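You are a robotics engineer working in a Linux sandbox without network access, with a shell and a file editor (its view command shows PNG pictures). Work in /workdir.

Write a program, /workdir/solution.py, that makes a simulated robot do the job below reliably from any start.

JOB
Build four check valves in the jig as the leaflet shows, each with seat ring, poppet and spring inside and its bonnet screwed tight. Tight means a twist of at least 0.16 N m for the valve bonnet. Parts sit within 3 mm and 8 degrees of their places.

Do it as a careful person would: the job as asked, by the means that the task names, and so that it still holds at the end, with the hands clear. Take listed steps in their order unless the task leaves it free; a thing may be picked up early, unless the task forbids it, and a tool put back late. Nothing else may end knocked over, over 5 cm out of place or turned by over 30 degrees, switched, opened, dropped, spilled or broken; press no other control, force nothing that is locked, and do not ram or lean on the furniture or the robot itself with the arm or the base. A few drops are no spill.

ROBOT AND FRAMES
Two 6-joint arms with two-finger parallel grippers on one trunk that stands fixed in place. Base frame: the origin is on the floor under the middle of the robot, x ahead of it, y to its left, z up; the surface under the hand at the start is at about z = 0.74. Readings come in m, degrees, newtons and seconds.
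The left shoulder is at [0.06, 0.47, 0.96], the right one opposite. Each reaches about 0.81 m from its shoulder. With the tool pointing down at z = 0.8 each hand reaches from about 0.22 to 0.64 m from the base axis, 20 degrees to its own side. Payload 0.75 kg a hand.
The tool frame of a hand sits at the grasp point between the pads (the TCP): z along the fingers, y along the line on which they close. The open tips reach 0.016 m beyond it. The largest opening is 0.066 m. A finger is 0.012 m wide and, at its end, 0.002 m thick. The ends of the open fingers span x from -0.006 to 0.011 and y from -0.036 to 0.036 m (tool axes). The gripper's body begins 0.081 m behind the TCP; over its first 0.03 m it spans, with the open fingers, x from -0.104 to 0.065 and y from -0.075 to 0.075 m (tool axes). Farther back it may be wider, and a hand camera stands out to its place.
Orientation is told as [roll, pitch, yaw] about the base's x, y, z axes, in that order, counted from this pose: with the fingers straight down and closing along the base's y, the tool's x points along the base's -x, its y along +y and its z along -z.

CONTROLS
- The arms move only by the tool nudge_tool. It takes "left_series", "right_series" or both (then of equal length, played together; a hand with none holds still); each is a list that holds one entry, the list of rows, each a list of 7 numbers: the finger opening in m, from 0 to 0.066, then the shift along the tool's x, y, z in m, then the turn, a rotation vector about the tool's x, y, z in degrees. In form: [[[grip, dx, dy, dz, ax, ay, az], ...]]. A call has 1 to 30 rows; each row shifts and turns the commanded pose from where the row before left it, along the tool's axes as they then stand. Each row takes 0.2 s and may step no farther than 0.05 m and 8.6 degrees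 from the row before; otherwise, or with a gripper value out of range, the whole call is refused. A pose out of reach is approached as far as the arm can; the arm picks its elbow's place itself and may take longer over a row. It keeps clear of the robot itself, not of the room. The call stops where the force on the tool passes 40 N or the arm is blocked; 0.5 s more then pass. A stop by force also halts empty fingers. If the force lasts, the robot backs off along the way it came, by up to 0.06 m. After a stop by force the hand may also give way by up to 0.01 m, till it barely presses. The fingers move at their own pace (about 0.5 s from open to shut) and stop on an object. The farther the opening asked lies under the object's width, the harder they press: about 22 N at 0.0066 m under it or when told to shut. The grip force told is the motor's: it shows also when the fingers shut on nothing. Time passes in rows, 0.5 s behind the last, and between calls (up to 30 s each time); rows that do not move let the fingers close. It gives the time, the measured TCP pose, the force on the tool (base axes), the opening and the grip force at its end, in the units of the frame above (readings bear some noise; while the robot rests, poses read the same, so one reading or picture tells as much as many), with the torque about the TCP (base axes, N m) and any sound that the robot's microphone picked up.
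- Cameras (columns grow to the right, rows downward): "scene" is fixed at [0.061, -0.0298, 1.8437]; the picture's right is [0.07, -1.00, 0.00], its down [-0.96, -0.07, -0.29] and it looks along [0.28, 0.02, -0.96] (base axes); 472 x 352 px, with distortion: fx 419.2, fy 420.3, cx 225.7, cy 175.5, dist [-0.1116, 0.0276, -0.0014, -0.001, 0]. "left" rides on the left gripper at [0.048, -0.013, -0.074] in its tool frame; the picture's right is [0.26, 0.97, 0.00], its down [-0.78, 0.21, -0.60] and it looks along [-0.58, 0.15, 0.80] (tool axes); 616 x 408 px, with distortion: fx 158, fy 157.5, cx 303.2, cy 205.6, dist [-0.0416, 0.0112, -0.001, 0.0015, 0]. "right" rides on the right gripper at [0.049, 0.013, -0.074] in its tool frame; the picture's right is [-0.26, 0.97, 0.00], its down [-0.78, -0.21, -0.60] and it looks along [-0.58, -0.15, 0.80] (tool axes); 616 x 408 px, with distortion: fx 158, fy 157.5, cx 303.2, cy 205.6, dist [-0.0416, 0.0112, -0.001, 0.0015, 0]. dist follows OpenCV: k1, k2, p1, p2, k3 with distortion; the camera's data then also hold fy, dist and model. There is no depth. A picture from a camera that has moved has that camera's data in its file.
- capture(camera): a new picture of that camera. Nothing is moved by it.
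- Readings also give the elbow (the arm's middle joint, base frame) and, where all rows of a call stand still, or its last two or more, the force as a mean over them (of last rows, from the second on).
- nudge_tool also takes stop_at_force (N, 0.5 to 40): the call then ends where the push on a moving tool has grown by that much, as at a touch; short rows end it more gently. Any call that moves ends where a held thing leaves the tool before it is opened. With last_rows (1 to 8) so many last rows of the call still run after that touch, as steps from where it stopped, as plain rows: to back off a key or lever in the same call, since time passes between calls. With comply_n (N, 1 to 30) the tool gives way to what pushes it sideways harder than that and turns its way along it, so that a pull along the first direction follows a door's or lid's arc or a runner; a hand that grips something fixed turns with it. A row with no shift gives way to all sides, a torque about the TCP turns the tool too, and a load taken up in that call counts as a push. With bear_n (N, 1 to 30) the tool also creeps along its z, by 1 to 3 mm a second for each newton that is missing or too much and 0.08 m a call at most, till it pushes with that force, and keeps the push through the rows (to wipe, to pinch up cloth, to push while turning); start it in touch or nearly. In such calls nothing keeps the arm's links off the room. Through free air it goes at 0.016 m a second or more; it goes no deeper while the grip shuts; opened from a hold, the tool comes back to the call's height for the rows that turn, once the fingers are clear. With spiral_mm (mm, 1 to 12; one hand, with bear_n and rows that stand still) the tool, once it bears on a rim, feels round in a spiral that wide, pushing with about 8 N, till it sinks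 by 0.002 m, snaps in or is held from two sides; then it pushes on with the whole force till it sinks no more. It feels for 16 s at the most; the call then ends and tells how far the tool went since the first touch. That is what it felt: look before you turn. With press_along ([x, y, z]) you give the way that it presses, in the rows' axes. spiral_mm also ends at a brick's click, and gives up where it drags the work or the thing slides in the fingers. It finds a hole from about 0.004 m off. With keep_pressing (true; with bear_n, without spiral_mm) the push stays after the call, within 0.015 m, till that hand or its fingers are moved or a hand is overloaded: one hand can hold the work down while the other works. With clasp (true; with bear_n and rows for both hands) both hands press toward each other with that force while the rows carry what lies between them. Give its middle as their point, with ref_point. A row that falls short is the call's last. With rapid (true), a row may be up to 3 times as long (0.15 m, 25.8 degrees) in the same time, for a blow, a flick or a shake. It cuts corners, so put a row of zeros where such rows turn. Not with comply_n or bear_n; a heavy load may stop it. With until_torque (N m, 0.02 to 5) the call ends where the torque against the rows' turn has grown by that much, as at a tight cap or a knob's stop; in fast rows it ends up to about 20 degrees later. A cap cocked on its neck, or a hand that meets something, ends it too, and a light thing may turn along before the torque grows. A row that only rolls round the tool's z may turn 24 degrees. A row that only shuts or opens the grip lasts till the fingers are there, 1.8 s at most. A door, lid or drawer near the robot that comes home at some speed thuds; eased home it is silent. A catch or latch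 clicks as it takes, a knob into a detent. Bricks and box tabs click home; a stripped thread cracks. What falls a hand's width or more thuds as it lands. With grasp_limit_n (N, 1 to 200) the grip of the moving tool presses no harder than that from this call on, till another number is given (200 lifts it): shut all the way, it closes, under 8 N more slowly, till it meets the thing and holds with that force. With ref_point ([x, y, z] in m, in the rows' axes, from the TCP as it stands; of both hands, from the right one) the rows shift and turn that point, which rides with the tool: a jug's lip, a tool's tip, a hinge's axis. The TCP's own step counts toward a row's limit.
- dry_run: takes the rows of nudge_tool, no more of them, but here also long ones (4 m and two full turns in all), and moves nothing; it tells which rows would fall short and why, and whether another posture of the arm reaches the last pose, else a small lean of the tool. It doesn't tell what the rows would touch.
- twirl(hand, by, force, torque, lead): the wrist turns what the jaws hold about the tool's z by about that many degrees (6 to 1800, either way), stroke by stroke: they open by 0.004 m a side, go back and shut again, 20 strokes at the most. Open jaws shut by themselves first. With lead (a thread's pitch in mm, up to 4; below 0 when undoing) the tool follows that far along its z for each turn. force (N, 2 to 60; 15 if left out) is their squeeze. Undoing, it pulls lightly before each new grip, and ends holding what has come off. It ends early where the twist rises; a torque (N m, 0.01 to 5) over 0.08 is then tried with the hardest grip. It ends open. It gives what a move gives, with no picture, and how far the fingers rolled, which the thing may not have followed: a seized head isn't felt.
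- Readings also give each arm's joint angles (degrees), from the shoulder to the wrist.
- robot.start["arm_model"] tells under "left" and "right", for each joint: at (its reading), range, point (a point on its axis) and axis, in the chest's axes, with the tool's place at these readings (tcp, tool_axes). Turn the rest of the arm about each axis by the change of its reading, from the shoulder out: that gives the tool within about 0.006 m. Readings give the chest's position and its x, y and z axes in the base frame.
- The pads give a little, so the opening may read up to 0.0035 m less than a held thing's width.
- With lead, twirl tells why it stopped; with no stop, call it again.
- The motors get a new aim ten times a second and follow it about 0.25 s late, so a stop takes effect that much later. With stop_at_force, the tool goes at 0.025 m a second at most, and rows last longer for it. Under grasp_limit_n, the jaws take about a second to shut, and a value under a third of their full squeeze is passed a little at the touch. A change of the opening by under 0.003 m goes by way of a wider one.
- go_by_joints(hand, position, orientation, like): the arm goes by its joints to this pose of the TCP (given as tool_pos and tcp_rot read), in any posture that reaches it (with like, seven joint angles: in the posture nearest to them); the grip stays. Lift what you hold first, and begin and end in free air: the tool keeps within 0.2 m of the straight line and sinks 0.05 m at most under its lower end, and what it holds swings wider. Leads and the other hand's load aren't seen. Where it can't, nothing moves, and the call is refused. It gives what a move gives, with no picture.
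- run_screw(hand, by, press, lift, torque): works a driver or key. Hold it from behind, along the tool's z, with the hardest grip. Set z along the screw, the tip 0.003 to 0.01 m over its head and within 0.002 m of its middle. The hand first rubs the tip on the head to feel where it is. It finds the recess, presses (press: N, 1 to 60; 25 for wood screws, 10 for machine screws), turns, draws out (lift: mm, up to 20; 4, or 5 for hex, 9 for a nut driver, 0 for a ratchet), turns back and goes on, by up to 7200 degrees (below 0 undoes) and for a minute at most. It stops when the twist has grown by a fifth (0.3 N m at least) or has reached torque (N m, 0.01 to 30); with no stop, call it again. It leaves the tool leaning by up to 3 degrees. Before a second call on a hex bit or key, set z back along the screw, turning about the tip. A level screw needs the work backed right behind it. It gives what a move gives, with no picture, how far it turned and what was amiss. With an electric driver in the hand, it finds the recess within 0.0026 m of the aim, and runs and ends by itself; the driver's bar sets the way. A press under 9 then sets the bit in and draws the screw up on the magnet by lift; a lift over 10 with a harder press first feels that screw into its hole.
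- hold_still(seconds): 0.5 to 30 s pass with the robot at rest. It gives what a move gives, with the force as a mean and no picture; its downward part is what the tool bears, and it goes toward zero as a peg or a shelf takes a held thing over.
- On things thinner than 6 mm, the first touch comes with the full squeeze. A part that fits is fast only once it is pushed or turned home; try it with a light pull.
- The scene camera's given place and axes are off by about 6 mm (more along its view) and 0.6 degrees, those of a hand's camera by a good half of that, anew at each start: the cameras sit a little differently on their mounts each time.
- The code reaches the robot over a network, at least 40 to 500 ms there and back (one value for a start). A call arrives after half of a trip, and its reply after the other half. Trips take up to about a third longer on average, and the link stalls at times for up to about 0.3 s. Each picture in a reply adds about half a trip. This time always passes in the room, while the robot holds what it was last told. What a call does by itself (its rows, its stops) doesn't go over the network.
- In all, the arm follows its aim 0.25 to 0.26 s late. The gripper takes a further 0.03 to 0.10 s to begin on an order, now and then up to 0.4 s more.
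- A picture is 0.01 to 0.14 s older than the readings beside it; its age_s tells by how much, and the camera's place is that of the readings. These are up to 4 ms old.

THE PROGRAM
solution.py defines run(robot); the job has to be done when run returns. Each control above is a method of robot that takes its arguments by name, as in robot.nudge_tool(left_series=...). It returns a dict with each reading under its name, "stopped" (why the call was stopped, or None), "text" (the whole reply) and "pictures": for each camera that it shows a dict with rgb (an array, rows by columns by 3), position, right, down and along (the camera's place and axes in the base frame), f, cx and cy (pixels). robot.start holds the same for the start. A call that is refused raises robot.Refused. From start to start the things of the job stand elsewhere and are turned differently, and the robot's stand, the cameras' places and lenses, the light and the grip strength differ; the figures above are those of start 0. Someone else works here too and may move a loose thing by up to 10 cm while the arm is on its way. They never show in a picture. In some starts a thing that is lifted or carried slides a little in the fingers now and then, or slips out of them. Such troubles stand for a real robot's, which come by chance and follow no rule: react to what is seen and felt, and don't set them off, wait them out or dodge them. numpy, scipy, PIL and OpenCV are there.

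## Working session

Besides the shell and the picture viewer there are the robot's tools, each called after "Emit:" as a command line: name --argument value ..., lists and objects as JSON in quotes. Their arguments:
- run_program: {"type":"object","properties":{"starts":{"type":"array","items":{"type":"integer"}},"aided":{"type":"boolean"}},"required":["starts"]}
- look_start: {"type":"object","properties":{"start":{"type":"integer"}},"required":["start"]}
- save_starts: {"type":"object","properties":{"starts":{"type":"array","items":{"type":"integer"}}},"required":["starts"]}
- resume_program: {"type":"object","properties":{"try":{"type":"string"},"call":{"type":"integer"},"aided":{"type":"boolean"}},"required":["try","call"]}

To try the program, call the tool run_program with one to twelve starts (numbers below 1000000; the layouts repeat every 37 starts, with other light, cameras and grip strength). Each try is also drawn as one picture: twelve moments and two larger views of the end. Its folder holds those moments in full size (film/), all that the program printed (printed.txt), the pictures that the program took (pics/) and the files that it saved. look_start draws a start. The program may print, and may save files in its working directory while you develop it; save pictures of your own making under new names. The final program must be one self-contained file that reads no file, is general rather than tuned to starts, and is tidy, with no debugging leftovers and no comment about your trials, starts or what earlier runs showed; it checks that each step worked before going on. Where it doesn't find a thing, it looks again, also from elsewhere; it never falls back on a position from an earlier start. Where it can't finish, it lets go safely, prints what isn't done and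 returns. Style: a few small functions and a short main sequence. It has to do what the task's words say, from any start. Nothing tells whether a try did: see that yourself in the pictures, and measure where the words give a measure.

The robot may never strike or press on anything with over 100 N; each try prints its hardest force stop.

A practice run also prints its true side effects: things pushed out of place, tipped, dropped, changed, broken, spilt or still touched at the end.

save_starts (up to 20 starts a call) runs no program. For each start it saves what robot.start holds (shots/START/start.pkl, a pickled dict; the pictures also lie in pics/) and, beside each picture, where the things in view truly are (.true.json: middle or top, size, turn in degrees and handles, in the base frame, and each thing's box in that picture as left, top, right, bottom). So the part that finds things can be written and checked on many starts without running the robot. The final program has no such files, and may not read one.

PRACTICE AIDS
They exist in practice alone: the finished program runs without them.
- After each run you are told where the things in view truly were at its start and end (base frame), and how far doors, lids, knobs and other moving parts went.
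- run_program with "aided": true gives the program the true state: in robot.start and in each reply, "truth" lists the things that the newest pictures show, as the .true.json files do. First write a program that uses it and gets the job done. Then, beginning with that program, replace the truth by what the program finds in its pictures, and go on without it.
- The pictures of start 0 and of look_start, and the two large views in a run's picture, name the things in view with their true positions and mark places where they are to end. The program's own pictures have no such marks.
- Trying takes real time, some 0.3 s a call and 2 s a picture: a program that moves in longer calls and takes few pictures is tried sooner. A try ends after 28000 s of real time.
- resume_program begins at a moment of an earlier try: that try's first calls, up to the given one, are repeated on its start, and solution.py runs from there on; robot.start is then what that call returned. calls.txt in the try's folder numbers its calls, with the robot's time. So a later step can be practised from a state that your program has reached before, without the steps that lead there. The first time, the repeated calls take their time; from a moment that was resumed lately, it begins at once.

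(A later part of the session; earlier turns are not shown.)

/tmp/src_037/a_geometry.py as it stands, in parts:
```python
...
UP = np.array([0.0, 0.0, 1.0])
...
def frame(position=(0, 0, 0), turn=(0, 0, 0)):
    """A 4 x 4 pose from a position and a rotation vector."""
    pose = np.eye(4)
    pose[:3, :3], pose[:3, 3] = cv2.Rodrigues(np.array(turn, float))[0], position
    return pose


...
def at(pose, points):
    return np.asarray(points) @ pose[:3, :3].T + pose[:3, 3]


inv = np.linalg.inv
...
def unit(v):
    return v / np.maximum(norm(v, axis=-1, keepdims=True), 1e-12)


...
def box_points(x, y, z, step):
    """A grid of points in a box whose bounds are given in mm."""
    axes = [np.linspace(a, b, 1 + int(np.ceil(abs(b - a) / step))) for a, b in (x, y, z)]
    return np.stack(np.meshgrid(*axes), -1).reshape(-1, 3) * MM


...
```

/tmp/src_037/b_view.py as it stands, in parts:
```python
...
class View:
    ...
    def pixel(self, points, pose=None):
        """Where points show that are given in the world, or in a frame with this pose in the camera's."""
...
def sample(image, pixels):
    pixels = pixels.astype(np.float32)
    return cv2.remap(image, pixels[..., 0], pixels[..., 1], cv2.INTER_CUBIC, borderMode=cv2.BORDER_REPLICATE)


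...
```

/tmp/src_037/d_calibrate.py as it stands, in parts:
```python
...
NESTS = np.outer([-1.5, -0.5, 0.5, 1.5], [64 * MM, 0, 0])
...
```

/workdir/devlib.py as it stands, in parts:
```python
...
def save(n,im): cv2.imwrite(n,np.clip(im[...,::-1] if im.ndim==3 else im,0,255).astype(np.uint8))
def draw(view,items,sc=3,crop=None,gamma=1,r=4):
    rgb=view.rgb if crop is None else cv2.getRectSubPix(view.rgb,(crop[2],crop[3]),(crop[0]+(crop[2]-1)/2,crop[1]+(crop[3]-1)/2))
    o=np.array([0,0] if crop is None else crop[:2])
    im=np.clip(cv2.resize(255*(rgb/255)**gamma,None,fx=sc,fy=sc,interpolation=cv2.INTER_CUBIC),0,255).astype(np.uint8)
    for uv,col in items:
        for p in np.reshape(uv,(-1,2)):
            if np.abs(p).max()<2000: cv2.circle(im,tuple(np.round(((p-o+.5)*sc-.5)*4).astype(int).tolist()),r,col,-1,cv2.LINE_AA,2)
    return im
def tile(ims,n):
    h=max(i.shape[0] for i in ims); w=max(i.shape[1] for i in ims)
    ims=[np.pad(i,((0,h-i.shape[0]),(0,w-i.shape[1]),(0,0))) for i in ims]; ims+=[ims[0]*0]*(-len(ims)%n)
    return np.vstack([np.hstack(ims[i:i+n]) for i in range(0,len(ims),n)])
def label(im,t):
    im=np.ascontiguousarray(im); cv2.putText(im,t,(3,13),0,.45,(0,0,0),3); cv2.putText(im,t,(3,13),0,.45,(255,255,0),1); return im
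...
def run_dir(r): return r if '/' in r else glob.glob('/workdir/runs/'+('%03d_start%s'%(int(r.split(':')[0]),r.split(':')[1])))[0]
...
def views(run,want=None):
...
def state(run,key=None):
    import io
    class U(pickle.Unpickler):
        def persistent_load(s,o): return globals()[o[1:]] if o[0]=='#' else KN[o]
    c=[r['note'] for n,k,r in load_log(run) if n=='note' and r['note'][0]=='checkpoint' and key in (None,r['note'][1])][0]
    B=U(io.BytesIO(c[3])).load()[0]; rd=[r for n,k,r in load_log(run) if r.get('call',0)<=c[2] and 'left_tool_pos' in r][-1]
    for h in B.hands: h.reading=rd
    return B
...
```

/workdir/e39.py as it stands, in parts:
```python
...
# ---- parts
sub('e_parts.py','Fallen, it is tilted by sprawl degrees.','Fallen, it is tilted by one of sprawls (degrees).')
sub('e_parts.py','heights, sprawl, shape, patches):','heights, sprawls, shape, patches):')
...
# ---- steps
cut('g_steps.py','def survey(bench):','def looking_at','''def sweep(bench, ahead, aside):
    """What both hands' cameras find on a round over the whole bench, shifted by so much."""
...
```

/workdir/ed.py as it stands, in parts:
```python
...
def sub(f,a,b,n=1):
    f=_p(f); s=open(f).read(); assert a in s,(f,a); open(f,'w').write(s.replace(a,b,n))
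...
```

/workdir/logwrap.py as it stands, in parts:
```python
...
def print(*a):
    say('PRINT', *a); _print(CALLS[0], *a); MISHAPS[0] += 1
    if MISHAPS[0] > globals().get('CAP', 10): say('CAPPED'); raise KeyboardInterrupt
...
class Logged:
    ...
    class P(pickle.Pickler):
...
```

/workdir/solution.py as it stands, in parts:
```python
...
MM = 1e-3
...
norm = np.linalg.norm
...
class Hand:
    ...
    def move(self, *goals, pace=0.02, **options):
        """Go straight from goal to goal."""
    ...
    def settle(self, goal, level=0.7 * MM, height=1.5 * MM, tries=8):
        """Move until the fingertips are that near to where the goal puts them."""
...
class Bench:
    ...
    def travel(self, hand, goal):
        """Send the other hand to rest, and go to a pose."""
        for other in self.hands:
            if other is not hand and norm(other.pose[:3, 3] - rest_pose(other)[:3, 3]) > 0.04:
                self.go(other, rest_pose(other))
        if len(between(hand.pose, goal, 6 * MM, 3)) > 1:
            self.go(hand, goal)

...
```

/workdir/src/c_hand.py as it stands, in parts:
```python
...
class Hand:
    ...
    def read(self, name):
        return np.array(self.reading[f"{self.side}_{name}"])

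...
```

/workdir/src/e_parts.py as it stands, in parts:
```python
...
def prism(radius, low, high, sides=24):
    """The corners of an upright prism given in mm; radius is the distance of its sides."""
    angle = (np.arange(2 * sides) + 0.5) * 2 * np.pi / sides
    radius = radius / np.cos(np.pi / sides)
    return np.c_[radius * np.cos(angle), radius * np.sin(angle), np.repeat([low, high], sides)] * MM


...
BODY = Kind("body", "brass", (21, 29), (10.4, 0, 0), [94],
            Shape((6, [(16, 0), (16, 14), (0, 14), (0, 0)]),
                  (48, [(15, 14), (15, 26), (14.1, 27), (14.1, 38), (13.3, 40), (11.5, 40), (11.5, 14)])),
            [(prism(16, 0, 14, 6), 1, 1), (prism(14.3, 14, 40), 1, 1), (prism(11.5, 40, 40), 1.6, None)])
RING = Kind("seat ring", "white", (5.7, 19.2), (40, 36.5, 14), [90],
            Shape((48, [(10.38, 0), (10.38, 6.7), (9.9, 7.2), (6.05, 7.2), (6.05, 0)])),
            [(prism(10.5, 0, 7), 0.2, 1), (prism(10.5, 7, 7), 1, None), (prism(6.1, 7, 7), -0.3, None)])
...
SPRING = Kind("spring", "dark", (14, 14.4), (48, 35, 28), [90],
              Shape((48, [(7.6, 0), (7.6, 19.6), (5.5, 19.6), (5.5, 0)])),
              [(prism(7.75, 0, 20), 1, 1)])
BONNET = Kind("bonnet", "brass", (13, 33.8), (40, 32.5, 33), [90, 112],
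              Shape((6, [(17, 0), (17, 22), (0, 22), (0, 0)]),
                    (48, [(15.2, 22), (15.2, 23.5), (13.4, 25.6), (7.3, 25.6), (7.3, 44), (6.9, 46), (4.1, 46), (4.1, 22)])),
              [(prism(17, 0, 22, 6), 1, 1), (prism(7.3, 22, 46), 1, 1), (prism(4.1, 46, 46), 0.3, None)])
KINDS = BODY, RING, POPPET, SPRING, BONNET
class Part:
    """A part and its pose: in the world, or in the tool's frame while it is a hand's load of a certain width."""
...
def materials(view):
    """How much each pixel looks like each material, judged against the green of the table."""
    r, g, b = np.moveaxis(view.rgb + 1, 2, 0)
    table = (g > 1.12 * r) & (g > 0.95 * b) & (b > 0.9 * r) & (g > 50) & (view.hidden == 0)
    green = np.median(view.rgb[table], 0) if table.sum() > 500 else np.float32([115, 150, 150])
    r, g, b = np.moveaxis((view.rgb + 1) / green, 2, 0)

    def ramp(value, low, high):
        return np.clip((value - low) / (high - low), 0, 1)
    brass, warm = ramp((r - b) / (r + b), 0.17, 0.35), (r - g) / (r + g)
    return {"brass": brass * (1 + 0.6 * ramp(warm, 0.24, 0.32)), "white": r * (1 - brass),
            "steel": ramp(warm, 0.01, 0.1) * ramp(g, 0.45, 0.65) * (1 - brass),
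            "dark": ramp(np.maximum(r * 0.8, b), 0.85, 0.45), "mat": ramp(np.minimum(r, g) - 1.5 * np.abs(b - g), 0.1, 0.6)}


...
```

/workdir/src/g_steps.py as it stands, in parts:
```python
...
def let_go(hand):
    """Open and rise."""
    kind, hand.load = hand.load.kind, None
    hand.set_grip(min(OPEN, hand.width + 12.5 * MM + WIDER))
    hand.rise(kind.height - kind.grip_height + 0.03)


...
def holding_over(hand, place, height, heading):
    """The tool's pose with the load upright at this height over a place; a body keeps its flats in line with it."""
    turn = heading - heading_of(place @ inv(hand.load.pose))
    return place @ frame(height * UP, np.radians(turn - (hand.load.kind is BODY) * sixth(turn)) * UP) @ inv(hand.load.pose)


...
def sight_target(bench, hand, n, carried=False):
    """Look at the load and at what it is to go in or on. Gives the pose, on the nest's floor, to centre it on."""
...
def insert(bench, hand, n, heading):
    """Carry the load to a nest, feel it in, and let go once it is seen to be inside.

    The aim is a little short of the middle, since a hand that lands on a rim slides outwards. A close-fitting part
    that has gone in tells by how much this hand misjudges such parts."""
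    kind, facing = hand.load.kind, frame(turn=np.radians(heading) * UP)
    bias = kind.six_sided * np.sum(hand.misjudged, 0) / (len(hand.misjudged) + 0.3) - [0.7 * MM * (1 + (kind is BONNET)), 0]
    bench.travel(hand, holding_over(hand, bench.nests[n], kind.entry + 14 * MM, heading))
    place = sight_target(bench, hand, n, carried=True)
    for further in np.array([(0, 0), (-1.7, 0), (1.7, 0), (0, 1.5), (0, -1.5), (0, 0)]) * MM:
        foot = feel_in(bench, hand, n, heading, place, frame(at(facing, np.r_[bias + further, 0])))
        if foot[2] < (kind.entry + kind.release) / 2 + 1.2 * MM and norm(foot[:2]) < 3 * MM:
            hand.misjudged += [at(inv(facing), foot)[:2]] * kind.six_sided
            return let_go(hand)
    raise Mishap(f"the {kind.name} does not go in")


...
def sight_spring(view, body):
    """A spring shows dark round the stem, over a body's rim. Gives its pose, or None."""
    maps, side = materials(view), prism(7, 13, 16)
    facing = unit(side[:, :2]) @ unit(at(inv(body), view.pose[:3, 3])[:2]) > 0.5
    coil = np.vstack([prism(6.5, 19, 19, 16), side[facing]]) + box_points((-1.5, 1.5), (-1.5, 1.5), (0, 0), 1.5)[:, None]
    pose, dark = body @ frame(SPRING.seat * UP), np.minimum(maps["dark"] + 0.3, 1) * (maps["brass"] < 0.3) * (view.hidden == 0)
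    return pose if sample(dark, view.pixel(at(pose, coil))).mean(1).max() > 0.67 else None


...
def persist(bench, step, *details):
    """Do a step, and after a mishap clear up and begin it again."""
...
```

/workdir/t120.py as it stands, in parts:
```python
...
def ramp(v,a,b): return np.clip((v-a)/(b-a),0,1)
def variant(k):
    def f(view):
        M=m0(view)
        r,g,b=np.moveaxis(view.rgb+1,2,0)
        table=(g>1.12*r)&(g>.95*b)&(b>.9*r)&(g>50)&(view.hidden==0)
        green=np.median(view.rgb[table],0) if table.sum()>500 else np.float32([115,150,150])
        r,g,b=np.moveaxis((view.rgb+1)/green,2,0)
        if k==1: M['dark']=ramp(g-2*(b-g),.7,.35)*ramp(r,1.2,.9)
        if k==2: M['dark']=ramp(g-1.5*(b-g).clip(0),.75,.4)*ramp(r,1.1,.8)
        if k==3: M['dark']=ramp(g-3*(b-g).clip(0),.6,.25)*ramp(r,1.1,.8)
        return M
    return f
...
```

```bash
cd /workdir && python - <<'P'
s=open('t120.py').read()
a=s.index("        if k==1"); b=s.index("        return M")
s=s[:a]+'''        v3=ramp(g-3*(b-g).clip(0),.6,.25)*ramp(r,1.1,.8); d=M['dark']
        if k==1: M['dark']=.5*(d+v3)
        if k==2: w=ramp(cv2.GaussianBlur(np.float32(table),(0,0),10),.1,.4); M['dark']=w*v3+(1-w)*d
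        if k==3: M['dark']=ramp(np.maximum(r*.8,b),.85,.45)*(1-.7*ramp(np.abs(b/g-1),.15,.05))
        if k==0: M['dark']=ramp(np.maximum(r*.8,b),.95,.55)*(1-ramp(np.abs(b/g-1),.12,.04)*ramp(g,.25,.45))
'''+s[b:]
open('t120.py','w').write(s)
P
time python t120.py
```

```text
37:25 | 0.87 0.92 f0.67 | 0.65 0.86 f0.69 | 0.82 0.90 f0.71 | 0.86 0.87 f0.57
37:26 | 0.83 0.89 f0.59 | 0.65 0.84 f0.59 | 0.69 0.86 f0.68 | 0.86 0.89 f0.56
37:27 | 0.89 0.92 f0.60 | 0.71 0.80 f0.57 | 0.72 0.86 f0.68 | 0.87 0.90 f0.00
37:28 | 0.91 0.93 f0.57 | 0.68 0.81 f0.00 | 0.86 0.91 f0.73 | 0.86 0.88 f0.56
37:29 | 0.94 0.95 f0.00 | 0.94 0.95 f0.67 | 0.94 0.95 f0.65 | 0.91 0.93 f0.57
37:30 | 0.73 0.88 f0.56 | 0.00 0.71 f0.57 | 0.70 0.88 f0.60 | 0.70 0.86 f0.58
37:31 | 0.93 0.93 f0.59 | 0.71 0.83 f0.58 | 0.79 0.88 f0.67 | 0.85 0.91 f0.61
37:32 | 0.91 0.92 f0.63 | 0.68 0.88 f0.59 | 0.84 0.91 f0.70 | 0.89 0.90 f0.62
37:33 | 0.88 0.91 f0.57 | 0.67 0.78 f0.65 | 0.72 0.86 f0.73 | 0.87 0.89 f0.62
37:34 | 0.88 0.91 f0.58 | 0.92 0.94 f0.55 | 0.90 0.92 f0.73 | 0.87 0.88 f0.59
37:35 | 0.79 0.87 f0.64 | 0.74 0.89 f0.67 | 0.79 0.88 f0.71 | 0.76 0.85 f0.68
37:36 | 0.90 0.92 f0.75 | 0.66 0.83 f0.60 | 0.83 0.89 f0.65 | 0.86 0.91 f0.67
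27:13 | 0.91 0.92 f0.58 | 0.63 0.86 f0.00 | 0.85 0.92 f0.70 | 0.85 0.89 f0.59
27:14 | 0.87 0.90 f0.60 | 0.77 0.89 f0.66 | 0.72 0.87 f0.70 | 0.87 0.89 f0.56
27:15 | 0.89 0.91 f0.55 | 0.68 0.87 f0.00 | 0.88 0.92 f0.72 | 0.86 0.88 f0.55
27:16 | 0.00 0.69 f0.96 | 0.00 0.63 f0.79 | 0.00 0.67 f0.87 | 0.00 0.65 f0.89
27:17 | 0.92 0.93 f0.71 | 0.62 0.86 f0.56 | 0.87 0.92 f0.71 | 0.87 0.90 f0.63
27:18 | 0.79 0.88 f0.56 | 0.00 0.70 f0.00 | 0.64 0.85 f0.69 | 0.65 0.82 f0.57
27:19 | 0.87 0.89 f0.61 | 0.74 0.89 f0.60 | 0.72 0.87 f0.75 | 0.87 0.89 f0.56
27:20 | 0.81 0.89 f0.69 | 0.70 0.84 f0.55 | 0.81 0.87 f0.68 | 0.79 0.87 f0.00
27:21 | 0.80 0.89 f0.00 | 0.68 0.81 f0.00 | 0.70 0.86 f0.68 | 0.78 0.86 f0.00
27:22 | 0.88 0.91 f0.00 | 0.73 0.88 f0.57 | 0.78 0.89 f0.67 | 0.84 0.89 f0.57
27:23 | 0.87 0.92 f0.00 | 0.69 0.88 f0.64 | 0.85 0.91 f0.71 | 0.86 0.89 f0.59
27:24 | 0.89 0.91 f0.00 | 0.70 0.87 f0.57 | 0.80 0.89 f0.68 | 0.84 0.88 f0.00
real	1m17.189s
user	2m21.831s
sys	0m8.434s
```

```bash
cd /workdir && grep -l "sight_spring\|coil" t*.py; cat ed.py; f=$(grep -l "sight_spring" t*.py | tail -1); cat $f
```

```text
import os
def _p(f):
    for c in (f,'/workdir/'+f,'/workdir/src/'+f):
        if os.path.exists(c): return c
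    raise FileNotFoundError(f)
def sub(f,a,b,n=1):
    f=_p(f); s=open(f).read(); assert a in s,(f,a); open(f,'w').write(s.replace(a,b,n))
def cut(f,a,b,new):
    """replace from the start of a up to (not including) b"""
    f=_p(f); s=open(f).read(); i=s.index(a); j=s.index(b,i) if b else len(s); open(f,'w').write(s[:i]+new+s[j:])
```

```bash
cd /workdir && ls -t t*.py | head -30 | tr '\n' ' '; grep -l "SPRING" t10*.py t11*.py t9*.py; grep -n -B3 -A1 "CONFIRM spring" runs/037_start26/log.txt | head -12 | cut -c1-160
```

```text
t120.py t111.py t110.py t109.py t108.py t107.py t106.py t105.py t104.py t103.py t102.py t101.py t100.py t99.py t98.py t97.py t96.py t95.py t94.py t93.py t92.py t74.py t91.py t90.py t89.py t87.py t88.py t86.py t85.py t84.py t99.py
356-704    target [-0.3  0.5] 0.00 jig 0.92 off [-0.1  0.1 -0.1] AT [-1.3 -1.3 35.5]
357-704    FELT spring [-1.3  1.3 35.5] shift [-0.5 -0.4] tips 49.7 [-13.3 -15.1   1.9]
358-708    placed spring 1 [-0.2  0.3 26.8] yaw -0.0 tilt 0.0 0.69
359:708    CONFIRM spring 1 [-0.2  0.3 26.8] yaw -0.0 tilt 0.0 0.69 T[-3.3  0.6] z[28. 49.] tilt 0 yaw 152.0
360-708 STEP fit spring 0 t=1192
--
379-735    target [-0.1  0.4] 0.00 jig 0.89 off [-0.1 -0.1  0.2] AT [ 0.3 -0.1 33.7]
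380-735    FELT spring [-0.1 -0.3 33.7] shift [-0.6 -0.4] tips 47.1 [7.3 5.5 3.6]
381-739    placed spring 0 [ 0.4  0.3 27.9] yaw 0.0 tilt 0.0 0.61
382:739    CONFIRM spring 0 [ 0.4  0.3 27.9] yaw 0.0 tilt 0.0 0.61 T[-2.2  1.6] z[28. 49.] tilt 0 yaw -155.0
383-739 STEP fit spring 2 t=1240
--
```

```bash
cd /workdir && cat > t121.py <<'P'
from devlib import *
from multiprocessing import Pool
import re
def ramp(v,a,b): return np.clip((v-a)/(b-a),0,1)
def newdark(view):
    r,g,b=np.moveaxis(view.rgb+1,2,0)
    table=(g>1.12*r)&(g>.95*b)&(b>.9*r)&(g>50)&(view.hidden==0)
    green=np.median(view.rgb[table],0) if table.sum()>500 else np.float32([115,150,150])
    r,g,b=np.moveaxis((view.rgb+1)/green,2,0)
    return ramp(np.maximum(r*.8,b),.95,.55)*(1-ramp(np.abs(b/g-1),.12,.04)*ramp(g,.25,.45))
def score(view,body,d,add):
    maps, side = materials(view), prism(7, 13, 16)
    facing = unit(side[:, :2]) @ unit(at(inv(body), view.pose[:3, 3])[:2]) > 0.5
    coil = np.vstack([prism(6.5, 19, 19, 16), side[facing]]) + box_points((-1.5, 1.5), (-1.5, 1.5), (0, 0), 1.5)[:, None]
    pose, dark = body @ frame(SPRING.seat * UP), np.minimum(d + add, 1) * (maps["brass"] < 0.3) * (view.hidden == 0)
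    return sample(np.float32(dark), view.pixel(at(pose, coil))).mean(1).max()
def one(run):
    B=state(run); out=[]
    W={int(m[0]):(m[1],int(m[2])) for m in re.findall(r'(\d+) +placed (spring|poppet) (\d)',open(run_dir(run)+'/log.txt').read())}
    for v in views(run,set(W)):
        k,n=W[v.call]; j=[x for x in v.notes if x[0]=='jig'][0]; v.pose=B.jig@inv(j[1]); body=B.nests[n]
        out.append((k=='spring',score(v,body,materials(v)['dark'],.3),score(v,body,newdark(v),.3),score(v,body,newdark(v),.15),score(v,body,newdark(v),0)))
    return out
if __name__=='__main__':
    with Pool(2) as P: R=np.array(sum(P.map(one,['37:%d'%s for s in range(25,37)]),[]))
    for c in range(1,5): print(np.sort(R[R[:,0]==1,c])[:5].round(2),np.sort(R[R[:,0]==0,c])[-5:].round(2),len(R))
P
python t121.py
```

```text
[0.14 0.14 0.15 0.16 0.18] [0.41 0.42 0.46 0.51 0.52] 109
[0.14 0.15 0.15 0.15 0.16] [0.36 0.38 0.38 0.39 0.43] 109
[0.08 0.08 0.09 0.09 0.09] [0.32 0.35 0.35 0.35 0.4 ] 109
[0.02 0.02 0.03 0.03 0.03] [0.29 0.29 0.31 0.32 0.36] 109
```

```bash
cd /workdir && sed -i 's/print(np.sort(R\[R\[:,0\]==1,c\])\[:5\].round(2)/print(np.sort(R[R[:,0]==1,c])[:22].round(2)/' t121.py && python t121.py; grep -c "placed spring . False" runs/037*/log.txt | grep -v ":0"
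```

```text
[0.14 0.14 0.15 0.16 0.18 0.19 0.24 0.4  0.42 0.46 0.47 0.48 0.82 0.83 0.86 0.88 0.9  0.9  0.91 0.92 0.92 0.92] [0.41 0.42 0.46 0.51 0.52] 109
[0.14 0.15 0.15 0.15 0.16 0.17 0.19 0.29 0.29 0.31 0.35 0.35 0.84 0.85 0.86 0.87 0.88 0.88 0.88 0.9  0.92 0.93] [0.36 0.38 0.38 0.39 0.43] 109
[0.08 0.08 0.09 0.09 0.09 0.09 0.11 0.2  0.21 0.23 0.25 0.26 0.79 0.79 0.8  0.82 0.82 0.84 0.85 0.87 0.87 0.89] [0.32 0.35 0.35 0.35 0.4 ] 109
[0.02 0.02 0.03 0.03 0.03 0.05 0.06 0.11 0.12 0.15 0.15 0.16 0.7  0.71 0.73 0.74 0.75 0.77 0.8  0.83 0.83 0.84] [0.29 0.29 0.31 0.32 0.36] 109
runs/037_start27/log.txt:3
runs/037_start28/log.txt:4
runs/037_start34/log.txt:4
runs/037_start35/log.txt:12
```

```bash
cd /workdir && python - <<'P'
from ed import *
sub('e_parts.py','''            "dark": ramp(np.maximum(r * 0.8, b), 0.85, 0.45), "mat": ramp(np.minimum(r, g) - 1.5 * np.abs(b - g), 0.1, 0.6)}''',
'''            "dark": ramp(np.maximum(r * 0.8, b), 0.95, 0.55) * (1 - shade),
            "mat": ramp(np.minimum(r, g) - 1.5 * np.abs(b - g), 0.1, 0.6)}''')
sub('e_parts.py','''(r - g) / (r + g)
''','''(r - g) / (r + g)
    shade = ramp(np.abs(b / g - 1), 0.12, 0.04) * ramp(g, 0.25, 0.45)
''')
sub('g_steps.py','.mean(1).max() > 0.67','.mean(1).max() > 0.64')
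sub('g_steps.py','and norm(foot[:2]) < 3 * MM:\n            hand.misjudged += [at(inv(facing), foot)[:2]] * kind.six_sided',
 'and norm(foot[:2]) < 6 * MM:\n            hand.misjudged += [np.clip(at(inv(facing), foot)[:2], -2.5 * MM, 2.5 * MM)] * kind.six_sided')
P
cat > xb.py <<'P'
CAP=6; LIMIT=1100
OFF=[None]
_ins=insert
def insert(B,h,n,hd):
    if OFF[0] is None: return _ins(B,h,n,hd)
    kind=h.load.kind; shift=frame(at(frame(turn=np.radians(hd)*UP),OFF[0])); OFF[0]=None
    B.travel(h,holding_over(h,B.nests[n],kind.entry+14*MM,hd))
    place=sight_target(B,h,n,carried=True)
    h.move(shift@holding_over(h,place,kind.entry+5*MM,hd),rests=1)
    place=sight_target(B,h,n)
    h.settle(shift@holding_over(h,place,kind.entry+1.5*MM,hd),.6*MM,1*MM,8)
    sight_target(B,h,n); let_go(h)
def build(bench):
    persist(bench, survey)
    order=np.argsort([abs(nest[1, 3]) for nest in bench.nests])
    for n in order: persist(bench, fit, BODY, n)
    for i,n in enumerate(order[:2]):
        OFF[0]=np.array([[3.5,0,0],[0,4.5,0]][i])*MM
        persist(bench, fit, RING, n)
    for i,n in enumerate(order[2:]):
        bench.valves[n]+=[Part(k,bench.valves[n][0].pose@frame(k.seat*UP)) for k in KINDS[1:4]]
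        OFF[0]=np.array([[2.5,0,0],[3.5,0,0]][i])*MM
        persist(bench, fit, BONNET, n)
NOSCREW=1
P
EXP=xb.py ./mk.sh; python -c "import ast;ast.parse(open('solution.py').read())"
```

```text
(no output)
```

Emit:
run_program --starts '[28,29,32,34,26,25]' --aided true

```text
start 28: the program ran to its end; ended at 1256 s after 649 calls; force stops 0; side effects: none; picture: runs/040_start28/film.png
truly, at the start (base frame, m): valve body middle [0.553, 0.072, 0.76], turned 18.0 degrees; valve body middle [0.347, -0.086, 0.76], turned -82.0 degrees; valve body middle [0.306, 0.017, 0.76], turned -141.0 degrees; valve body middle [0.372, 0.098, 0.76], turned 102.0 degrees; seat ring middle [0.47, -0.402, 0.744], turned 176.0 degrees; seat ring middle [0.299, -0.128, 0.744], turned 85.0 degrees; seat ring middle [0.582, -0.302, 0.744], turned 25.0 degrees; seat ring middle [0.557, -0.384, 0.744], turned 79.0 degrees; poppet middle [0.407, -0.279, 0.757], turned 11.0 degrees; poppet middle [0.405, -0.084, 0.753], turned -42.0 degrees; poppet middle [0.277, -0.312, 0.753], turned -22.0 degrees; poppet middle [0.505, -0.207, 0.757], turned 87.0 degrees; valve spring middle [0.545, -0.087, 0.75], turned -129.0 degrees; valve spring middle [0.349, -0.39, 0.75], turned -60.0 degrees; valve spring middle [0.41, -0.232, 0.754], turned 143.0 degrees; valve spring middle [0.316, -0.218, 0.754], turned -96.0 degrees
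truly, at the end (base frame, m): valve body middle [0.473, -0.106, 0.772], turned 31.0 degrees; valve body middle [0.474, -0.042, 0.772], turned -90.0 degrees; valve body middle [0.474, 0.087, 0.772], turned -150.0 degrees; valve body middle [0.474, 0.022, 0.772], turned 90.0 degrees; seat ring middle [0.47, -0.402, 0.744], turned 176.0 degrees; seat ring middle [0.475, 0.022, 0.776], turned 165.0 degrees; seat ring middle [0.582, -0.302, 0.744], turned 25.0 degrees; seat ring middle [0.557, -0.384, 0.744], turned 79.0 degrees; poppet middle [0.407, -0.279, 0.757], turned 11.0 degrees; poppet middle [0.405, -0.084, 0.753], turned -42.0 degrees; poppet middle [0.277, -0.312, 0.753], turned -22.0 degrees; poppet middle [0.505, -0.207, 0.757], turned 87.0 degrees; valve spring middle [0.545, -0.087, 0.75], turned -129.0 degrees; valve spring middle [0.349, -0.39, 0.75], turned -60.0 degrees; valve spring middle [0.41, -0.232, 0.754], turned 143.0 degrees; valve spring middle [0.316, -0.218, 0.754], turned -96.0 degrees
283 trying again: the seat ring sits askew
347 trying again: the seat ring sits askew
404 trying again: the seat ring sits askew
468 trying again: the seat ring sits askew
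528 trying again: the seat ring sits askew
588 trying again: the seat ring sits askew

start 29: the program ran to its end; ended at 1132 s after 650 calls; force stops 0; side effects: none; picture: runs/040_start29/film.png
truly, at the start (base frame, m): valve body middle [0.407, 0.128, 0.76], turned -70.0 degrees; valve body middle [0.391, 0.257, 0.764], turned 175.0 degrees; valve body middle [0.267, 0.285, 0.76], turned 111.0 degrees; valve body middle [0.358, 0.314, 0.764], turned 160.0 degrees; seat ring middle [0.533, -0.321, 0.748], turned 111.0 degrees; seat ring middle [0.443, -0.336, 0.748], turned -118.0 degrees; seat ring middle [0.367, 0.068, 0.744], turned 29.0 degrees; seat ring middle [0.561, -0.041, 0.744], turned 87.0 degrees; poppet middle [0.57, -0.187, 0.753], turned -8.0 degrees; poppet middle [0.541, 0.018, 0.753], turned -66.0 degrees; poppet middle [0.374, -0.121, 0.753], turned -157.0 degrees; poppet middle [0.561, -0.096, 0.753], turned 162.0 degrees; valve spring middle [0.608, -0.333, 0.75], turned 42.0 degrees; valve spring middle [0.364, -0.051, 0.75], turned -75.0 degrees; valve spring middle [0.647, -0.298, 0.75], turned 113.0 degrees; valve spring middle [0.404, -0.397, 0.75], turned 49.0 degrees
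truly, at the end (base frame, m): valve body middle [0.475, -0.042, 0.772], turned -90.0 degrees; valve body middle [0.474, 0.021, 0.772], turned 150.0 degrees; valve body middle [0.474, 0.086, 0.772], turned 89.0 degrees; valve body middle [0.474, -0.106, 0.772], turned 89.0 degrees; seat ring middle [0.533, -0.321, 0.748], turned 111.0 degrees; seat ring middle [0.443, -0.336, 0.748], turned -118.0 degrees; seat ring middle [0.475, 0.02, 0.776], turned 30.0 degrees; seat ring middle [0.561, -0.041, 0.744], turned 87.0 degrees; poppet middle [0.57, -0.187, 0.753], turned -8.0 degrees; poppet middle [0.541, 0.018, 0.753], turned -66.0 degrees; poppet middle [0.374, -0.121, 0.753], turned -157.0 degrees; poppet middle [0.561, -0.096, 0.753], turned 162.0 degrees; valve spring middle [0.608, -0.333, 0.75], turned 42.0 degrees; valve spring middle [0.364, -0.051, 0.75], turned -75.0 degrees; valve spring middle [0.647, -0.298, 0.75], turned 113.0 degrees; valve spring middle [0.404, -0.397, 0.75], turned 49.0 degrees
276 trying again: the seat ring sits askew
344 trying again: the seat ring sits askew
405 trying again: the seat ring sits askew
469 trying again: the seat ring sits askew
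527 trying again: the seat ring sits askew
593 trying again: the seat ring sits askew
650 trying again: the seat ring sits askew

start 32: the program ran to its end; ended at 1068 s after 640 calls; force stops 0; side effects: none; picture: runs/040_start32/film.png
truly, at the start (base frame, m): valve body middle [0.609, 0.264, 0.76], turned -122.0 degrees; valve body middle [0.397, 0.0, 0.76], turned -68.0 degrees; valve body middle [0.28, 0.113, 0.76], turned -134.0 degrees; valve body middle [0.315, 0.048, 0.76], turned -18.0 degrees; seat ring middle [0.633, -0.383, 0.744], turned -97.0 degrees; seat ring middle [0.304, -0.006, 0.744], turned 106.0 degrees; seat ring middle [0.363, -0.407, 0.744], turned -63.0 degrees; seat ring middle [0.704, -0.289, 0.744], turned 109.0 degrees; poppet middle [0.51, -0.158, 0.753], turned 69.0 degrees; poppet middle [0.368, -0.067, 0.753], turned -96.0 degrees; poppet middle [0.557, -0.022, 0.753], turned -3.0 degrees; poppet middle [0.448, -0.298, 0.757], turned -69.0 degrees; valve spring middle [0.35, -0.121, 0.75], turned 108.0 degrees; valve spring middle [0.274, -0.044, 0.75], turned 75.0 degrees; valve spring middle [0.551, -0.079, 0.75], turned 66.0 degrees; valve spring middle [0.422, -0.184, 0.754], turned 103.0 degrees
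truly, at the end (base frame, m): valve body middle [0.475, -0.106, 0.772], turned 150.0 degrees; valve body middle [0.474, -0.041, 0.772], turned -90.0 degrees; valve body middle [0.474, 0.087, 0.772], turned -90.0 degrees; valve body middle [0.474, 0.022, 0.772], turned -30.0 degrees; seat ring middle [0.633, -0.383, 0.744], turned -97.0 degrees; seat ring middle [0.475, 0.02, 0.776], turned 30.0 degrees; seat ring middle [0.363, -0.407, 0.744], turned -63.0 degrees; seat ring middle [0.704, -0.289, 0.744], turned 109.0 degrees; poppet middle [0.51, -0.158, 0.753], turned 69.0 degrees; poppet middle [0.368, -0.067, 0.753], turned -96.0 degrees; poppet middle [0.448, -0.298, 0.757], turned -69.0 degrees; valve spring middle [0.35, -0.121, 0.75], turned 108.0 degrees; valve spring middle [0.274, -0.044, 0.75], turned 75.0 degrees; valve spring middle [0.551, -0.079, 0.75], turned 66.0 degrees; valve spring middle [0.422, -0.184, 0.754], turned 103.0 degrees; valve bonnet middle [0.35, 0.368, 0.763], turned 26.0 degrees
298 trying again: the seat ring sits askew
359 trying again: the seat ring sits askew
413 trying again: the seat ring sits askew
466 trying again: the seat ring sits askew
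526 trying again: the seat ring sits askew
587 trying again: the seat ring sits askew
640 trying again: the seat ring sits askew

start 34: the program ran to its end; ended at 1139 s after 602 calls; force stops 0; side effects: none; picture: runs/040_start34/film.png
truly, at the start (base frame, m): valve body middle [0.407, -0.094, 0.76], turned 45.0 degrees; valve body middle [0.57, 0.204, 0.764], turned 91.0 degrees; valve body middle [0.339, -0.075, 0.76], turned 150.0 degrees; valve body middle [0.338, -0.009, 0.76], turned 34.0 degrees; seat ring middle [0.695, -0.315, 0.744], turned 168.0 degrees; seat ring middle [0.574, -0.362, 0.748], turned 25.0 degrees; seat ring middle [0.341, -0.188, 0.744], turned -24.0 degrees; seat ring middle [0.648, -0.3, 0.744], turned 179.0 degrees; poppet middle [0.365, -0.353, 0.757], turned -58.0 degrees; poppet middle [0.46, -0.077, 0.753], turned 174.0 degrees; poppet middle [0.594, -0.054, 0.753], turned -175.0 degrees; poppet middle [0.44, -0.15, 0.753], turned 29.0 degrees; valve spring middle [0.617, -0.211, 0.75], turned 146.0 degrees; valve spring middle [0.481, -0.472, 0.75], turned -81.0 degrees; valve spring middle [0.424, -0.444, 0.75], turned -83.0 degrees; valve spring middle [0.381, -0.165, 0.75], turned 90.0 degrees
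truly, at the end (base frame, m): valve body middle [0.524, -0.092, 0.772], turned 30.0 degrees; valve body middle [0.524, 0.036, 0.772], turned 90.0 degrees; valve body middle [0.524, -0.028, 0.772], turned 151.0 degrees; valve body middle [0.524, -0.156, 0.772], turned 30.0 degrees; seat ring middle [0.695, -0.315, 0.744], turned 168.0 degrees; seat ring middle [0.648, -0.3, 0.744], turned 179.0 degrees; poppet middle [0.365, -0.353, 0.757], turned -58.0 degrees; poppet middle [0.46, -0.077, 0.753], turned 174.0 degrees; poppet middle [0.594, -0.054, 0.753], turned -175.0 degrees; poppet middle [0.44, -0.15, 0.753], turned 29.0 degrees; valve spring middle [0.617, -0.211, 0.75], turned 146.0 degrees; valve spring middle [0.481, -0.472, 0.75], turned -81.0 degrees; valve spring middle [0.424, -0.444, 0.75], turned -83.0 degrees; valve spring middle [0.381, -0.165, 0.75], turned 90.0 degrees; valve bonnet middle [0.311, 0.163, 0.763], turned -4.0 degrees; valve bonnet middle [0.537, -0.159, 0.807], turned 127.0 degrees
331 trying again: the seat ring sits askew
408 trying again: the seat ring sits askew
485 trying again: the seat ring sits askew
542 trying again: the bonnet does not rest in its place

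start 26: the program ran to its end; ended at 1076 s after 577 calls; force stops 0; side effects: none; picture: runs/040_start26/film.png
truly, at the start (base frame, m): valve body middle [0.408, -0.082, 0.76], turned 9.0 degrees; valve body middle [0.36, 0.38, 0.764], turned 133.0 degrees; valve body middle [0.387, 0.084, 0.76], turned 22.0 degrees; valve body middle [0.438, 0.172, 0.76], turned -141.0 degrees; seat ring middle [0.409, -0.333, 0.744], turned -169.0 degrees; seat ring middle [0.368, -0.161, 0.748], turned 127.0 degrees; seat ring middle [0.597, -0.087, 0.744], turned -148.0 degrees; seat ring middle [0.515, -0.335, 0.744], turned -65.0 degrees; poppet middle [0.506, -0.111, 0.753], turned -76.0 degrees; poppet middle [0.528, -0.251, 0.757], turned -115.0 degrees; poppet middle [0.412, 0.008, 0.753], turned 65.0 degrees; poppet middle [0.359, 0.016, 0.753], turned -44.0 degrees; valve spring middle [0.581, -0.333, 0.75], turned -178.0 degrees; valve spring middle [0.345, -0.052, 0.75], turned 144.0 degrees; valve spring middle [0.324, -0.191, 0.75], turned -2.0 degrees; valve spring middle [0.574, -0.293, 0.754], turned -113.0 degrees
truly, at the end (base frame, m): valve body middle [0.524, -0.056, 0.772], turned 30.0 degrees; valve body middle [0.524, 0.137, 0.772], turned 150.0 degrees; valve body middle [0.524, 0.009, 0.772], turned 30.0 degrees; valve body middle [0.524, 0.073, 0.772], turned -150.0 degrees; seat ring middle [0.597, -0.087, 0.744], turned -148.0 degrees; seat ring middle [0.515, -0.335, 0.744], turned -65.0 degrees; poppet middle [0.506, -0.111, 0.753], turned -76.0 degrees; poppet middle [0.528, -0.251, 0.757], turned -115.0 degrees; poppet middle [0.412, 0.008, 0.753], turned 65.0 degrees; poppet middle [0.359, 0.016, 0.753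], turned -44.0 degrees; valve spring middle [0.581, -0.333, 0.75], turned -178.0 degrees; valve spring middle [0.345, -0.052, 0.75], turned 144.0 degrees; valve spring middle [0.324, -0.191, 0.75], turned -2.0 degrees; valve spring middle [0.574, -0.293, 0.754], turned -113.0 degrees; valve bonnet middle [0.534, 0.133, 0.807], turned 50.0 degrees; valve bonnet middle [0.415, 0.058, 0.763], turned -153.0 degrees
284 trying again: stopped in row 14 (left hand): the held thing left the tool; the commanded pose is now the measured one
335 trying again: stopped in row 12 (right hand): the held thing left the tool; the commanded pose is now the measured one
409 trying again: the bonnet is no longer where it was
446 trying again: the bonnet does not rest in its place
538 trying again: stopped in row 16 (left hand): the held thing left the tool; the commanded pose is now the measured one
546 trying again: the bonnet is no longer where it was

start 25: the program ran to its end; ended at 919 s after 474 calls; force stops 0; side effects: none; picture: runs/040_start25/film.png
truly, at the start (base frame, m): valve body middle [0.445, 0.231, 0.764], turned -129.0 degrees; valve body middle [0.384, 0.408, 0.76], turned -29.0 degrees; valve body middle [0.68, 0.365, 0.76], turned 5.0 degrees; valve body middle [0.555, 0.167, 0.76], turned 140.0 degrees; seat ring middle [0.276, -0.135, 0.744], turned -48.0 degrees; seat ring middle [0.391, -0.207, 0.748], turned -131.0 degrees; seat ring middle [0.312, -0.4, 0.744], turned -4.0 degrees; seat ring middle [0.337, -0.349, 0.744], turned 130.0 degrees; poppet middle [0.383, -0.082, 0.753], turned 134.0 degrees; poppet middle [0.368, -0.025, 0.753], turned -16.0 degrees; poppet middle [0.318, -0.035, 0.753], turned 69.0 degrees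; poppet middle [0.536, -0.277, 0.757], turned -100.0 degrees; valve spring middle [0.623, -0.32, 0.75], turned -137.0 degrees; valve spring middle [0.427, -0.272, 0.754], turned 104.0 degrees; valve spring middle [0.45, -0.34, 0.75], turned -148.0 degrees; valve spring middle [0.677, -0.218, 0.75], turned 23.0 degrees
truly, at the end (base frame, m): valve body middle [0.474, 0.072, 0.772], turned -150.0 degrees; valve body middle [0.474, 0.136, 0.772], turned -29.0 degrees; valve body middle [0.474, 0.009, 0.772], turned -30.0 degrees; valve body middle [0.474, -0.055, 0.772], turned 90.0 degrees; seat ring middle [0.276, -0.135, 0.744], turned -48.0 degrees; seat ring middle [0.312, -0.4, 0.744], turned -4.0 degrees; poppet middle [0.383, -0.082, 0.753], turned 134.0 degrees; poppet middle [0.368, -0.025, 0.753], turned -16.0 degrees; poppet middle [0.318, -0.035, 0.753], turned 69.0 degrees; poppet middle [0.536, -0.277, 0.757], turned -100.0 degrees; valve spring middle [0.623, -0.32, 0.75], turned -137.0 degrees; valve spring middle [0.427, -0.272, 0.754], turned 104.0 degrees; valve spring middle [0.45, -0.34, 0.75], turned -148.0 degrees; valve spring middle [0.677, -0.218, 0.75], turned 23.0 degrees; valve bonnet middle [0.366, -0.174, 0.767], turned -36.0 degrees; valve bonnet middle [0.568, 0.03, 0.755], turned -92.0 degrees
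300 trying again: the bonnet does not rest in its place
378 trying again: the bonnet does not rest in its place
```

```bash
cd /workdir && for s in 28 34; do echo == $s; awk '/STEP fit seat ring/{f=1} f' runs/040_start$s/log.txt | grep -E "STEP|CONFIRM|STIR|PULL|lower|wiggled|PRINT|settle" | head -34 | cut -c1-150; done
```

```text
== 28
188 STEP fit seat ring 2 t=368
219    CONFIRM seat ring 2 [-0.2 -0.4 14. ] yaw -31.3 tilt 90.0 0.64 T[-3.2  0.6] z[11. 38.] tilt 82 yaw 123.0
219  STIR left 2
232      wiggled (0.004,) [478.9  18.8 787.2] [-9.4 10.9  6.6]
234      wiggled (0.005,) [479.8  18.4 788.1] [-18.1  22.1   6.2]
234      lower [ 2.6 -1.1  6.1] [-18.1  22.1   6.2]
236    CONFIRM seat ring 2 [-0.2 -0.4 14. ] yaw -31.3 tilt 90.0 0.64 T[-4.2 -0.4] z[11. 37.] tilt 90 yaw 150.0
236  STIR left 2
248      wiggled (0.004,) [478.1  18.2 787.8] [-11.2  12.6   6.9]
250      wiggled (0.005,) [480.   18.4 788.2] [-7.9 10.8  7.5]
250      lower [ 2.8 -1.   6.2] [-7.9 10.8  7.5]
252    CONFIRM seat ring 2 [-0.2 -0.4 14. ] yaw -31.3 tilt 90.0 0.64 T[-4.2  0.6] z[11. 37.] tilt 90 yaw 150.0
252  STIR left 2
264      wiggled (0.004,) [478.3  18.3 787.9] [-6.5  7.7  6.6]
266      wiggled (0.005,) [479.   19.  787.7] [-12.2  14.7   6.5]
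266      lower [ 1.8 -0.4  5.7] [-12.2  14.7   6.5]
268    CONFIRM seat ring 2 [-0.2 -0.4 14. ] yaw -31.3 tilt 90.0 0.64 T[-4.2  0.6] z[11. 37.] tilt 90 yaw 151.0
268  STIR left 2
279      wiggled (0.004,) [477.7  17.3 787.5] [-3.9  3.4  8.9]
281      wiggled (0.005,) [479.3  19.2 787.6] [-16.1  19.1   5.1]
281      lower [ 2.1 -0.2  5.6] [-16.1  19.1   5.1]
283    CONFIRM seat ring 2 [-0.2 -0.4 14. ] yaw -31.3 tilt 90.0 0.64 T[-4.2  0.6] z[11. 37.] tilt 90 yaw 153.0
283 PRINT trying again: the seat ring sits askew
283  STIR left 2
291      settle True 5 [ 0.6 -0.2  0.6]
297      wiggled (0.004,) [478.7  18.8 787.8] [-15.6  19.2   7.2]
299      wiggled (0.005,) [478.7  19.3 787.8] [-15.5  19.5   6.1]
299      lower [ 1.5 -0.1  5.8] [-15.5  19.5   6.1]
301    CONFIRM seat ring 2 [-0.2 -0.4 14. ] yaw -31.3 tilt 90.0 0.64 T[-4.2  0.6] z[11. 37.] tilt 90 yaw 152.0
301  STIR left 2
313      wiggled (0.004,) [478.5  18.5 787.6] [-14.4  17.7   4.5]
315      wiggled (0.005,) [478.9  19.  788.1] [-16.4  20.4   3.8]
315      lower [ 1.7 -0.5  6.1] [-16.4  20.4   3.8]
317    CONFIRM seat ring 2 [-0.2 -0.4 14. ] yaw -31.3 tilt 90.0 0.64 T[-4.2  0.6] z[11. 37.] tilt 90 yaw 153.0
== 34
182 STEP fit seat ring 3 t=338
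211      settle True 7 [-0.5  0.2 -0.6]
215    CONFIRM seat ring 3 [-0.3 -0.2 14.3] yaw 0.4 tilt 0.0 0.51 T[-6.2  7.2] z[14. 22.] tilt 0 yaw 91.0
215 STEP fit seat ring 2 t=396
243      settle False 8 [0.4 0.5 1.4]
247    CONFIRM seat ring 2 [-0.   0.2 14.2] yaw -98.6 tilt 90.0 0.61 T[-6.7  7.2] z[12. 36.] tilt 90 yaw 23.0
247  STIR right 2
257      wiggled (0.004,) [532.6 -33.4 789.1] [14.4 12.2 10.6]
259      wiggled (0.005,) [533.3 -32.4 788.6] [15.8 14.2  9.1]
259      lower [2.6 2.9 6.6] [15.8 14.2  9.1]
261    CONFIRM seat ring 2 [-0.   0.2 14.2] yaw -98.6 tilt 90.0 0.61 T[-5.7  8.2] z[12. 36.] tilt 90 yaw -163.0
261  STIR right 2
273      wiggled (0.004,) [533.4 -32.7 788.6] [15.8 14.1 10.7]
275      wiggled (0.005,) [533.9 -33.3 788.6] [14.5 12.8 10.2]
275      lower [3.2 2.  6.6] [14.5 12.8 10.2]
277    CONFIRM seat ring 2 [-0.   0.2 14.2] yaw -98.6 tilt 90.0 0.61 T[-5.7  7.2] z[11. 37.] tilt 90 yaw -163.0
277  STIR right 2
286      wiggled (0.004,) [530.8 -34.  788.4] [12.2 12.3 11.2]
290      wiggled (0.004,) [532.9 -33.  789.4] [12.5 12.3 11.6]
292      wiggled (0.005,) [531.  -34.4 788.5] [11.  11.8 11.9]
295      wiggled (0.004,) [532.  -33.3 788.9] [11.8 10.1 12.9]
297      wiggled (0.005,) [531.6 -33.6 788.7] [11.2 11.4 11.7]
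297      lower [0.9 1.6 6.7] [11.2 11.4 11.7]
299    CONFIRM seat ring 2 [-0.   0.2 14.2] yaw -98.6 tilt 90.0 0.61 T[-5.7  8.2] z[11. 37.] tilt 90 yaw -162.0
299  STIR right 2
308      wiggled (0.004,) [532.8 -33.9 789.8] [13.2 12.1 12.4]
312      wiggled (0.004,) [534.2 -33.1 790.5] [13.6 11.2 11.4]
314      wiggled (0.005,) [532.2 -34.  789.5] [12.7 10.4 11.3]
318      wiggled (0.004,) [534.4 -32.5 790.7] [12.1 11.4 13.3]
322      wiggled (0.004,) [536.1 -31.8 791.4] [14.1 12.2 11.8]
327      wiggled (0.004,) [533.9 -32.9 790.3] [12.4 11.9 12.7]
329      lower [0.  0.8 6.7] [-6.4 -5.5  9. ]
331    CONFIRM seat ring 2 [-0.   0.2 14.2] yaw -98.6 tilt 90.0 0.61 T[-5.7  8.2] z[11. 37.] tilt 90 yaw -162.0
331 PRINT trying again: the seat ring sits askew
```

```bash
cd /workdir && for s in 25 26 34; do echo == $s; awk '/STEP fit seat ring/{f=1} f' runs/040_start$s/log.txt | grep -E "STEP|CONFIRM|STIR|PULL|PRINT" | tail -22 | cut -c1-150; done; python - <<'P'
from devlib import *
ims=[]
for run,calls in (('40:28',{219,236,252}),('40:29',set(range(205,250))),('40:34',{247,261,277})):
    B=state(run); k=0
    for v in views(run,calls):
        if any(n[0]=='fit' for n in v.notes): continue
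        n=2; j=[x for x in v.notes if x[0]=='jig'][0]; u=v.pixel(NESTS[n]+.035*UP,j[1]); k+=1
        if k<4: ims.append(label(draw(v,[],4,(int(u[0])-35,int(u[1])-35,70,70)),'%s %d'%(run,v.call)))
save('v/a.png',tile(ims,5))
P
```

```text
== 25
185 STEP fit seat ring 1 t=347
211    CONFIRM seat ring 1 [ 0.4 -0.2 13.6] yaw -5.9 tilt 90.0 0.62 T[2. 3.] z[13. 36.] tilt 66 yaw -127.0
211  STIR left 1
228    CONFIRM seat ring 1 [ 0.4 -0.2 13.6] yaw -0.2 tilt 0.0 0.62 T[1. 1.] z[14. 22.] tilt 0 yaw -128.0
228 STEP fit seat ring 0 t=434
261    CONFIRM seat ring 0 [ 0.2 -0.3 13.5] yaw -0.1 tilt 0.0 0.59 T[1.3 1. ] z[14. 22.] tilt 0 yaw 161.0
261 STEP fit bonnet 2 t=494
300    CONFIRM bonnet 2 False 0.46 T[-165.3   99. ] z[-12.  34.] tilt 0 yaw 130.0
300 PRINT trying again: the bonnet does not rest in its place
339    CONFIRM bonnet 2 [ 0.1  0.1 31.6] yaw 19.3 tilt 0.0 0.75 T[-165.3   99. ] z[-12.  34.] tilt 0 yaw 130.0
339 STEP fit bonnet 3 t=647
378    CONFIRM bonnet 3 False 0.45 T[ 72.5 -21. ] z[-21.  31.] tilt 91 yaw -14.0
378 PRINT trying again: the bonnet does not rest in its place
472    CONFIRM bonnet 3 [ 0.1  0.2 31.7] yaw 8.0 tilt 0.0 0.77 T[  94.5 -105. ] z[-29.  36.] tilt 112 yaw -92.0
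472 STEP park t=911
== 26
190 STEP fit seat ring 1 t=330
220    CONFIRM seat ring 1 [ 0.5  0.1 13.6] yaw 0.4 tilt 0.0 0.62 T[-2.7  2.1] z[14. 22.] tilt 0 yaw 151.0
220 STEP fit seat ring 0 t=380
247    CONFIRM seat ring 0 [ 0.3  0.1 14.9] yaw 114.8 tilt 90.0 0.56 T[-1.6  2.1] z[11. 38.] tilt 70 yaw -148.0
247  STIR right 0
259    CONFIRM seat ring 0 [ 0.3  0.1 14.9] yaw 114.8 tilt 90.0 0.56 T[-2.6  2.1] z[12. 35.] tilt 46 yaw -156.0
259  STIR right 0
268    CONFIRM seat ring 0 [ 0.3  0.1 14.9] yaw 0.6 tilt 0.0 0.56 T[-2.6  1.1] z[14. 22.] tilt 0 yaw -158.0
268 STEP fit bonnet 2 t=455
284 PRINT trying again: stopped in row 14 (left hand): the held thing left the tool; the commanded pose is now the measured one
335 PRINT trying again: stopped in row 12 (right hand): the held thing left the tool; the commanded pose is now the measured one
406    CONFIRM bonnet 2 [ 0.5  0.3 31.5] yaw 20.7 tilt 0.0 0.73 
406 STEP fit bonnet 3 t=719
409 PRINT trying again: the bonnet is no longer where it was
446    CONFIRM bonnet 3 False 0.38 
446 PRINT trying again: the bonnet does not rest in its place
538 PRINT trying again: stopped in row 16 (left hand): the held thing left the tool; the commanded pose is now the measured one
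546 PRINT trying again: the bonnet is no longer where it was
== 34
354    CONFIRM seat ring 2 [-0.   0.2 14.2] yaw -98.6 tilt 90.0 0.61 T[-5.7  8.2] z[12. 36.] tilt 90 yaw -165.0
354  STIR right 2
369    CONFIRM seat ring 2 [-0.   0.2 14.2] yaw -98.6 tilt 90.0 0.61 T[-5.7  8.2] z[11. 37.] tilt 90 yaw -164.0
369  STIR right 2
386    CONFIRM seat ring 2 [-0.   0.2 14.2] yaw -98.6 tilt 90.0 0.61 T[-6.7  7.2] z[13. 36.] tilt 90 yaw -164.0
386  STIR right 2
408    CONFIRM seat ring 2 [-0.   0.2 14.2] yaw -98.6 tilt 90.0 0.61 T[-5.7  8.2] z[11. 37.] tilt 90 yaw -163.0
408 PRINT trying again: the seat ring sits askew
408  STIR right 2
427    CONFIRM seat ring 2 [-0.   0.2 14.2] yaw -98.6 tilt 90.0 0.61 T[-5.7  8.2] z[11. 37.] tilt 90 yaw -163.0
427  STIR right 2
449    CONFIRM seat ring 2 [-0.   0.2 14.2] yaw -98.6 tilt 90.0 0.61 T[-6.7  8.2] z[12. 36.] tilt 90 yaw -173.0
449  STIR right 2
466    CONFIRM seat ring 2 [-0.   0.2 14.2] yaw -98.6 tilt 90.0 0.61 T[-5.7  9.2] z[11. 37.] tilt 90 yaw -172.0
466  STIR right 2
485    CONFIRM seat ring 2 [-0.   0.2 14.2] yaw 3.6 tilt 0.0 0.61 T[-7.7  7.2] z[14. 22.] tilt 0 yaw -87.0
485 PRINT trying again: the seat ring sits askew
486 STEP fit bonnet 1 t=893
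509    CONFIRM bonnet 1 [ 0.   0.5 32.8] yaw 41.4 tilt 0.0 0.70 
509 STEP fit bonnet 0 t=930
542    CONFIRM bonnet 0 False 0.31 
542 PRINT trying again: the bonnet does not rest in its place
```

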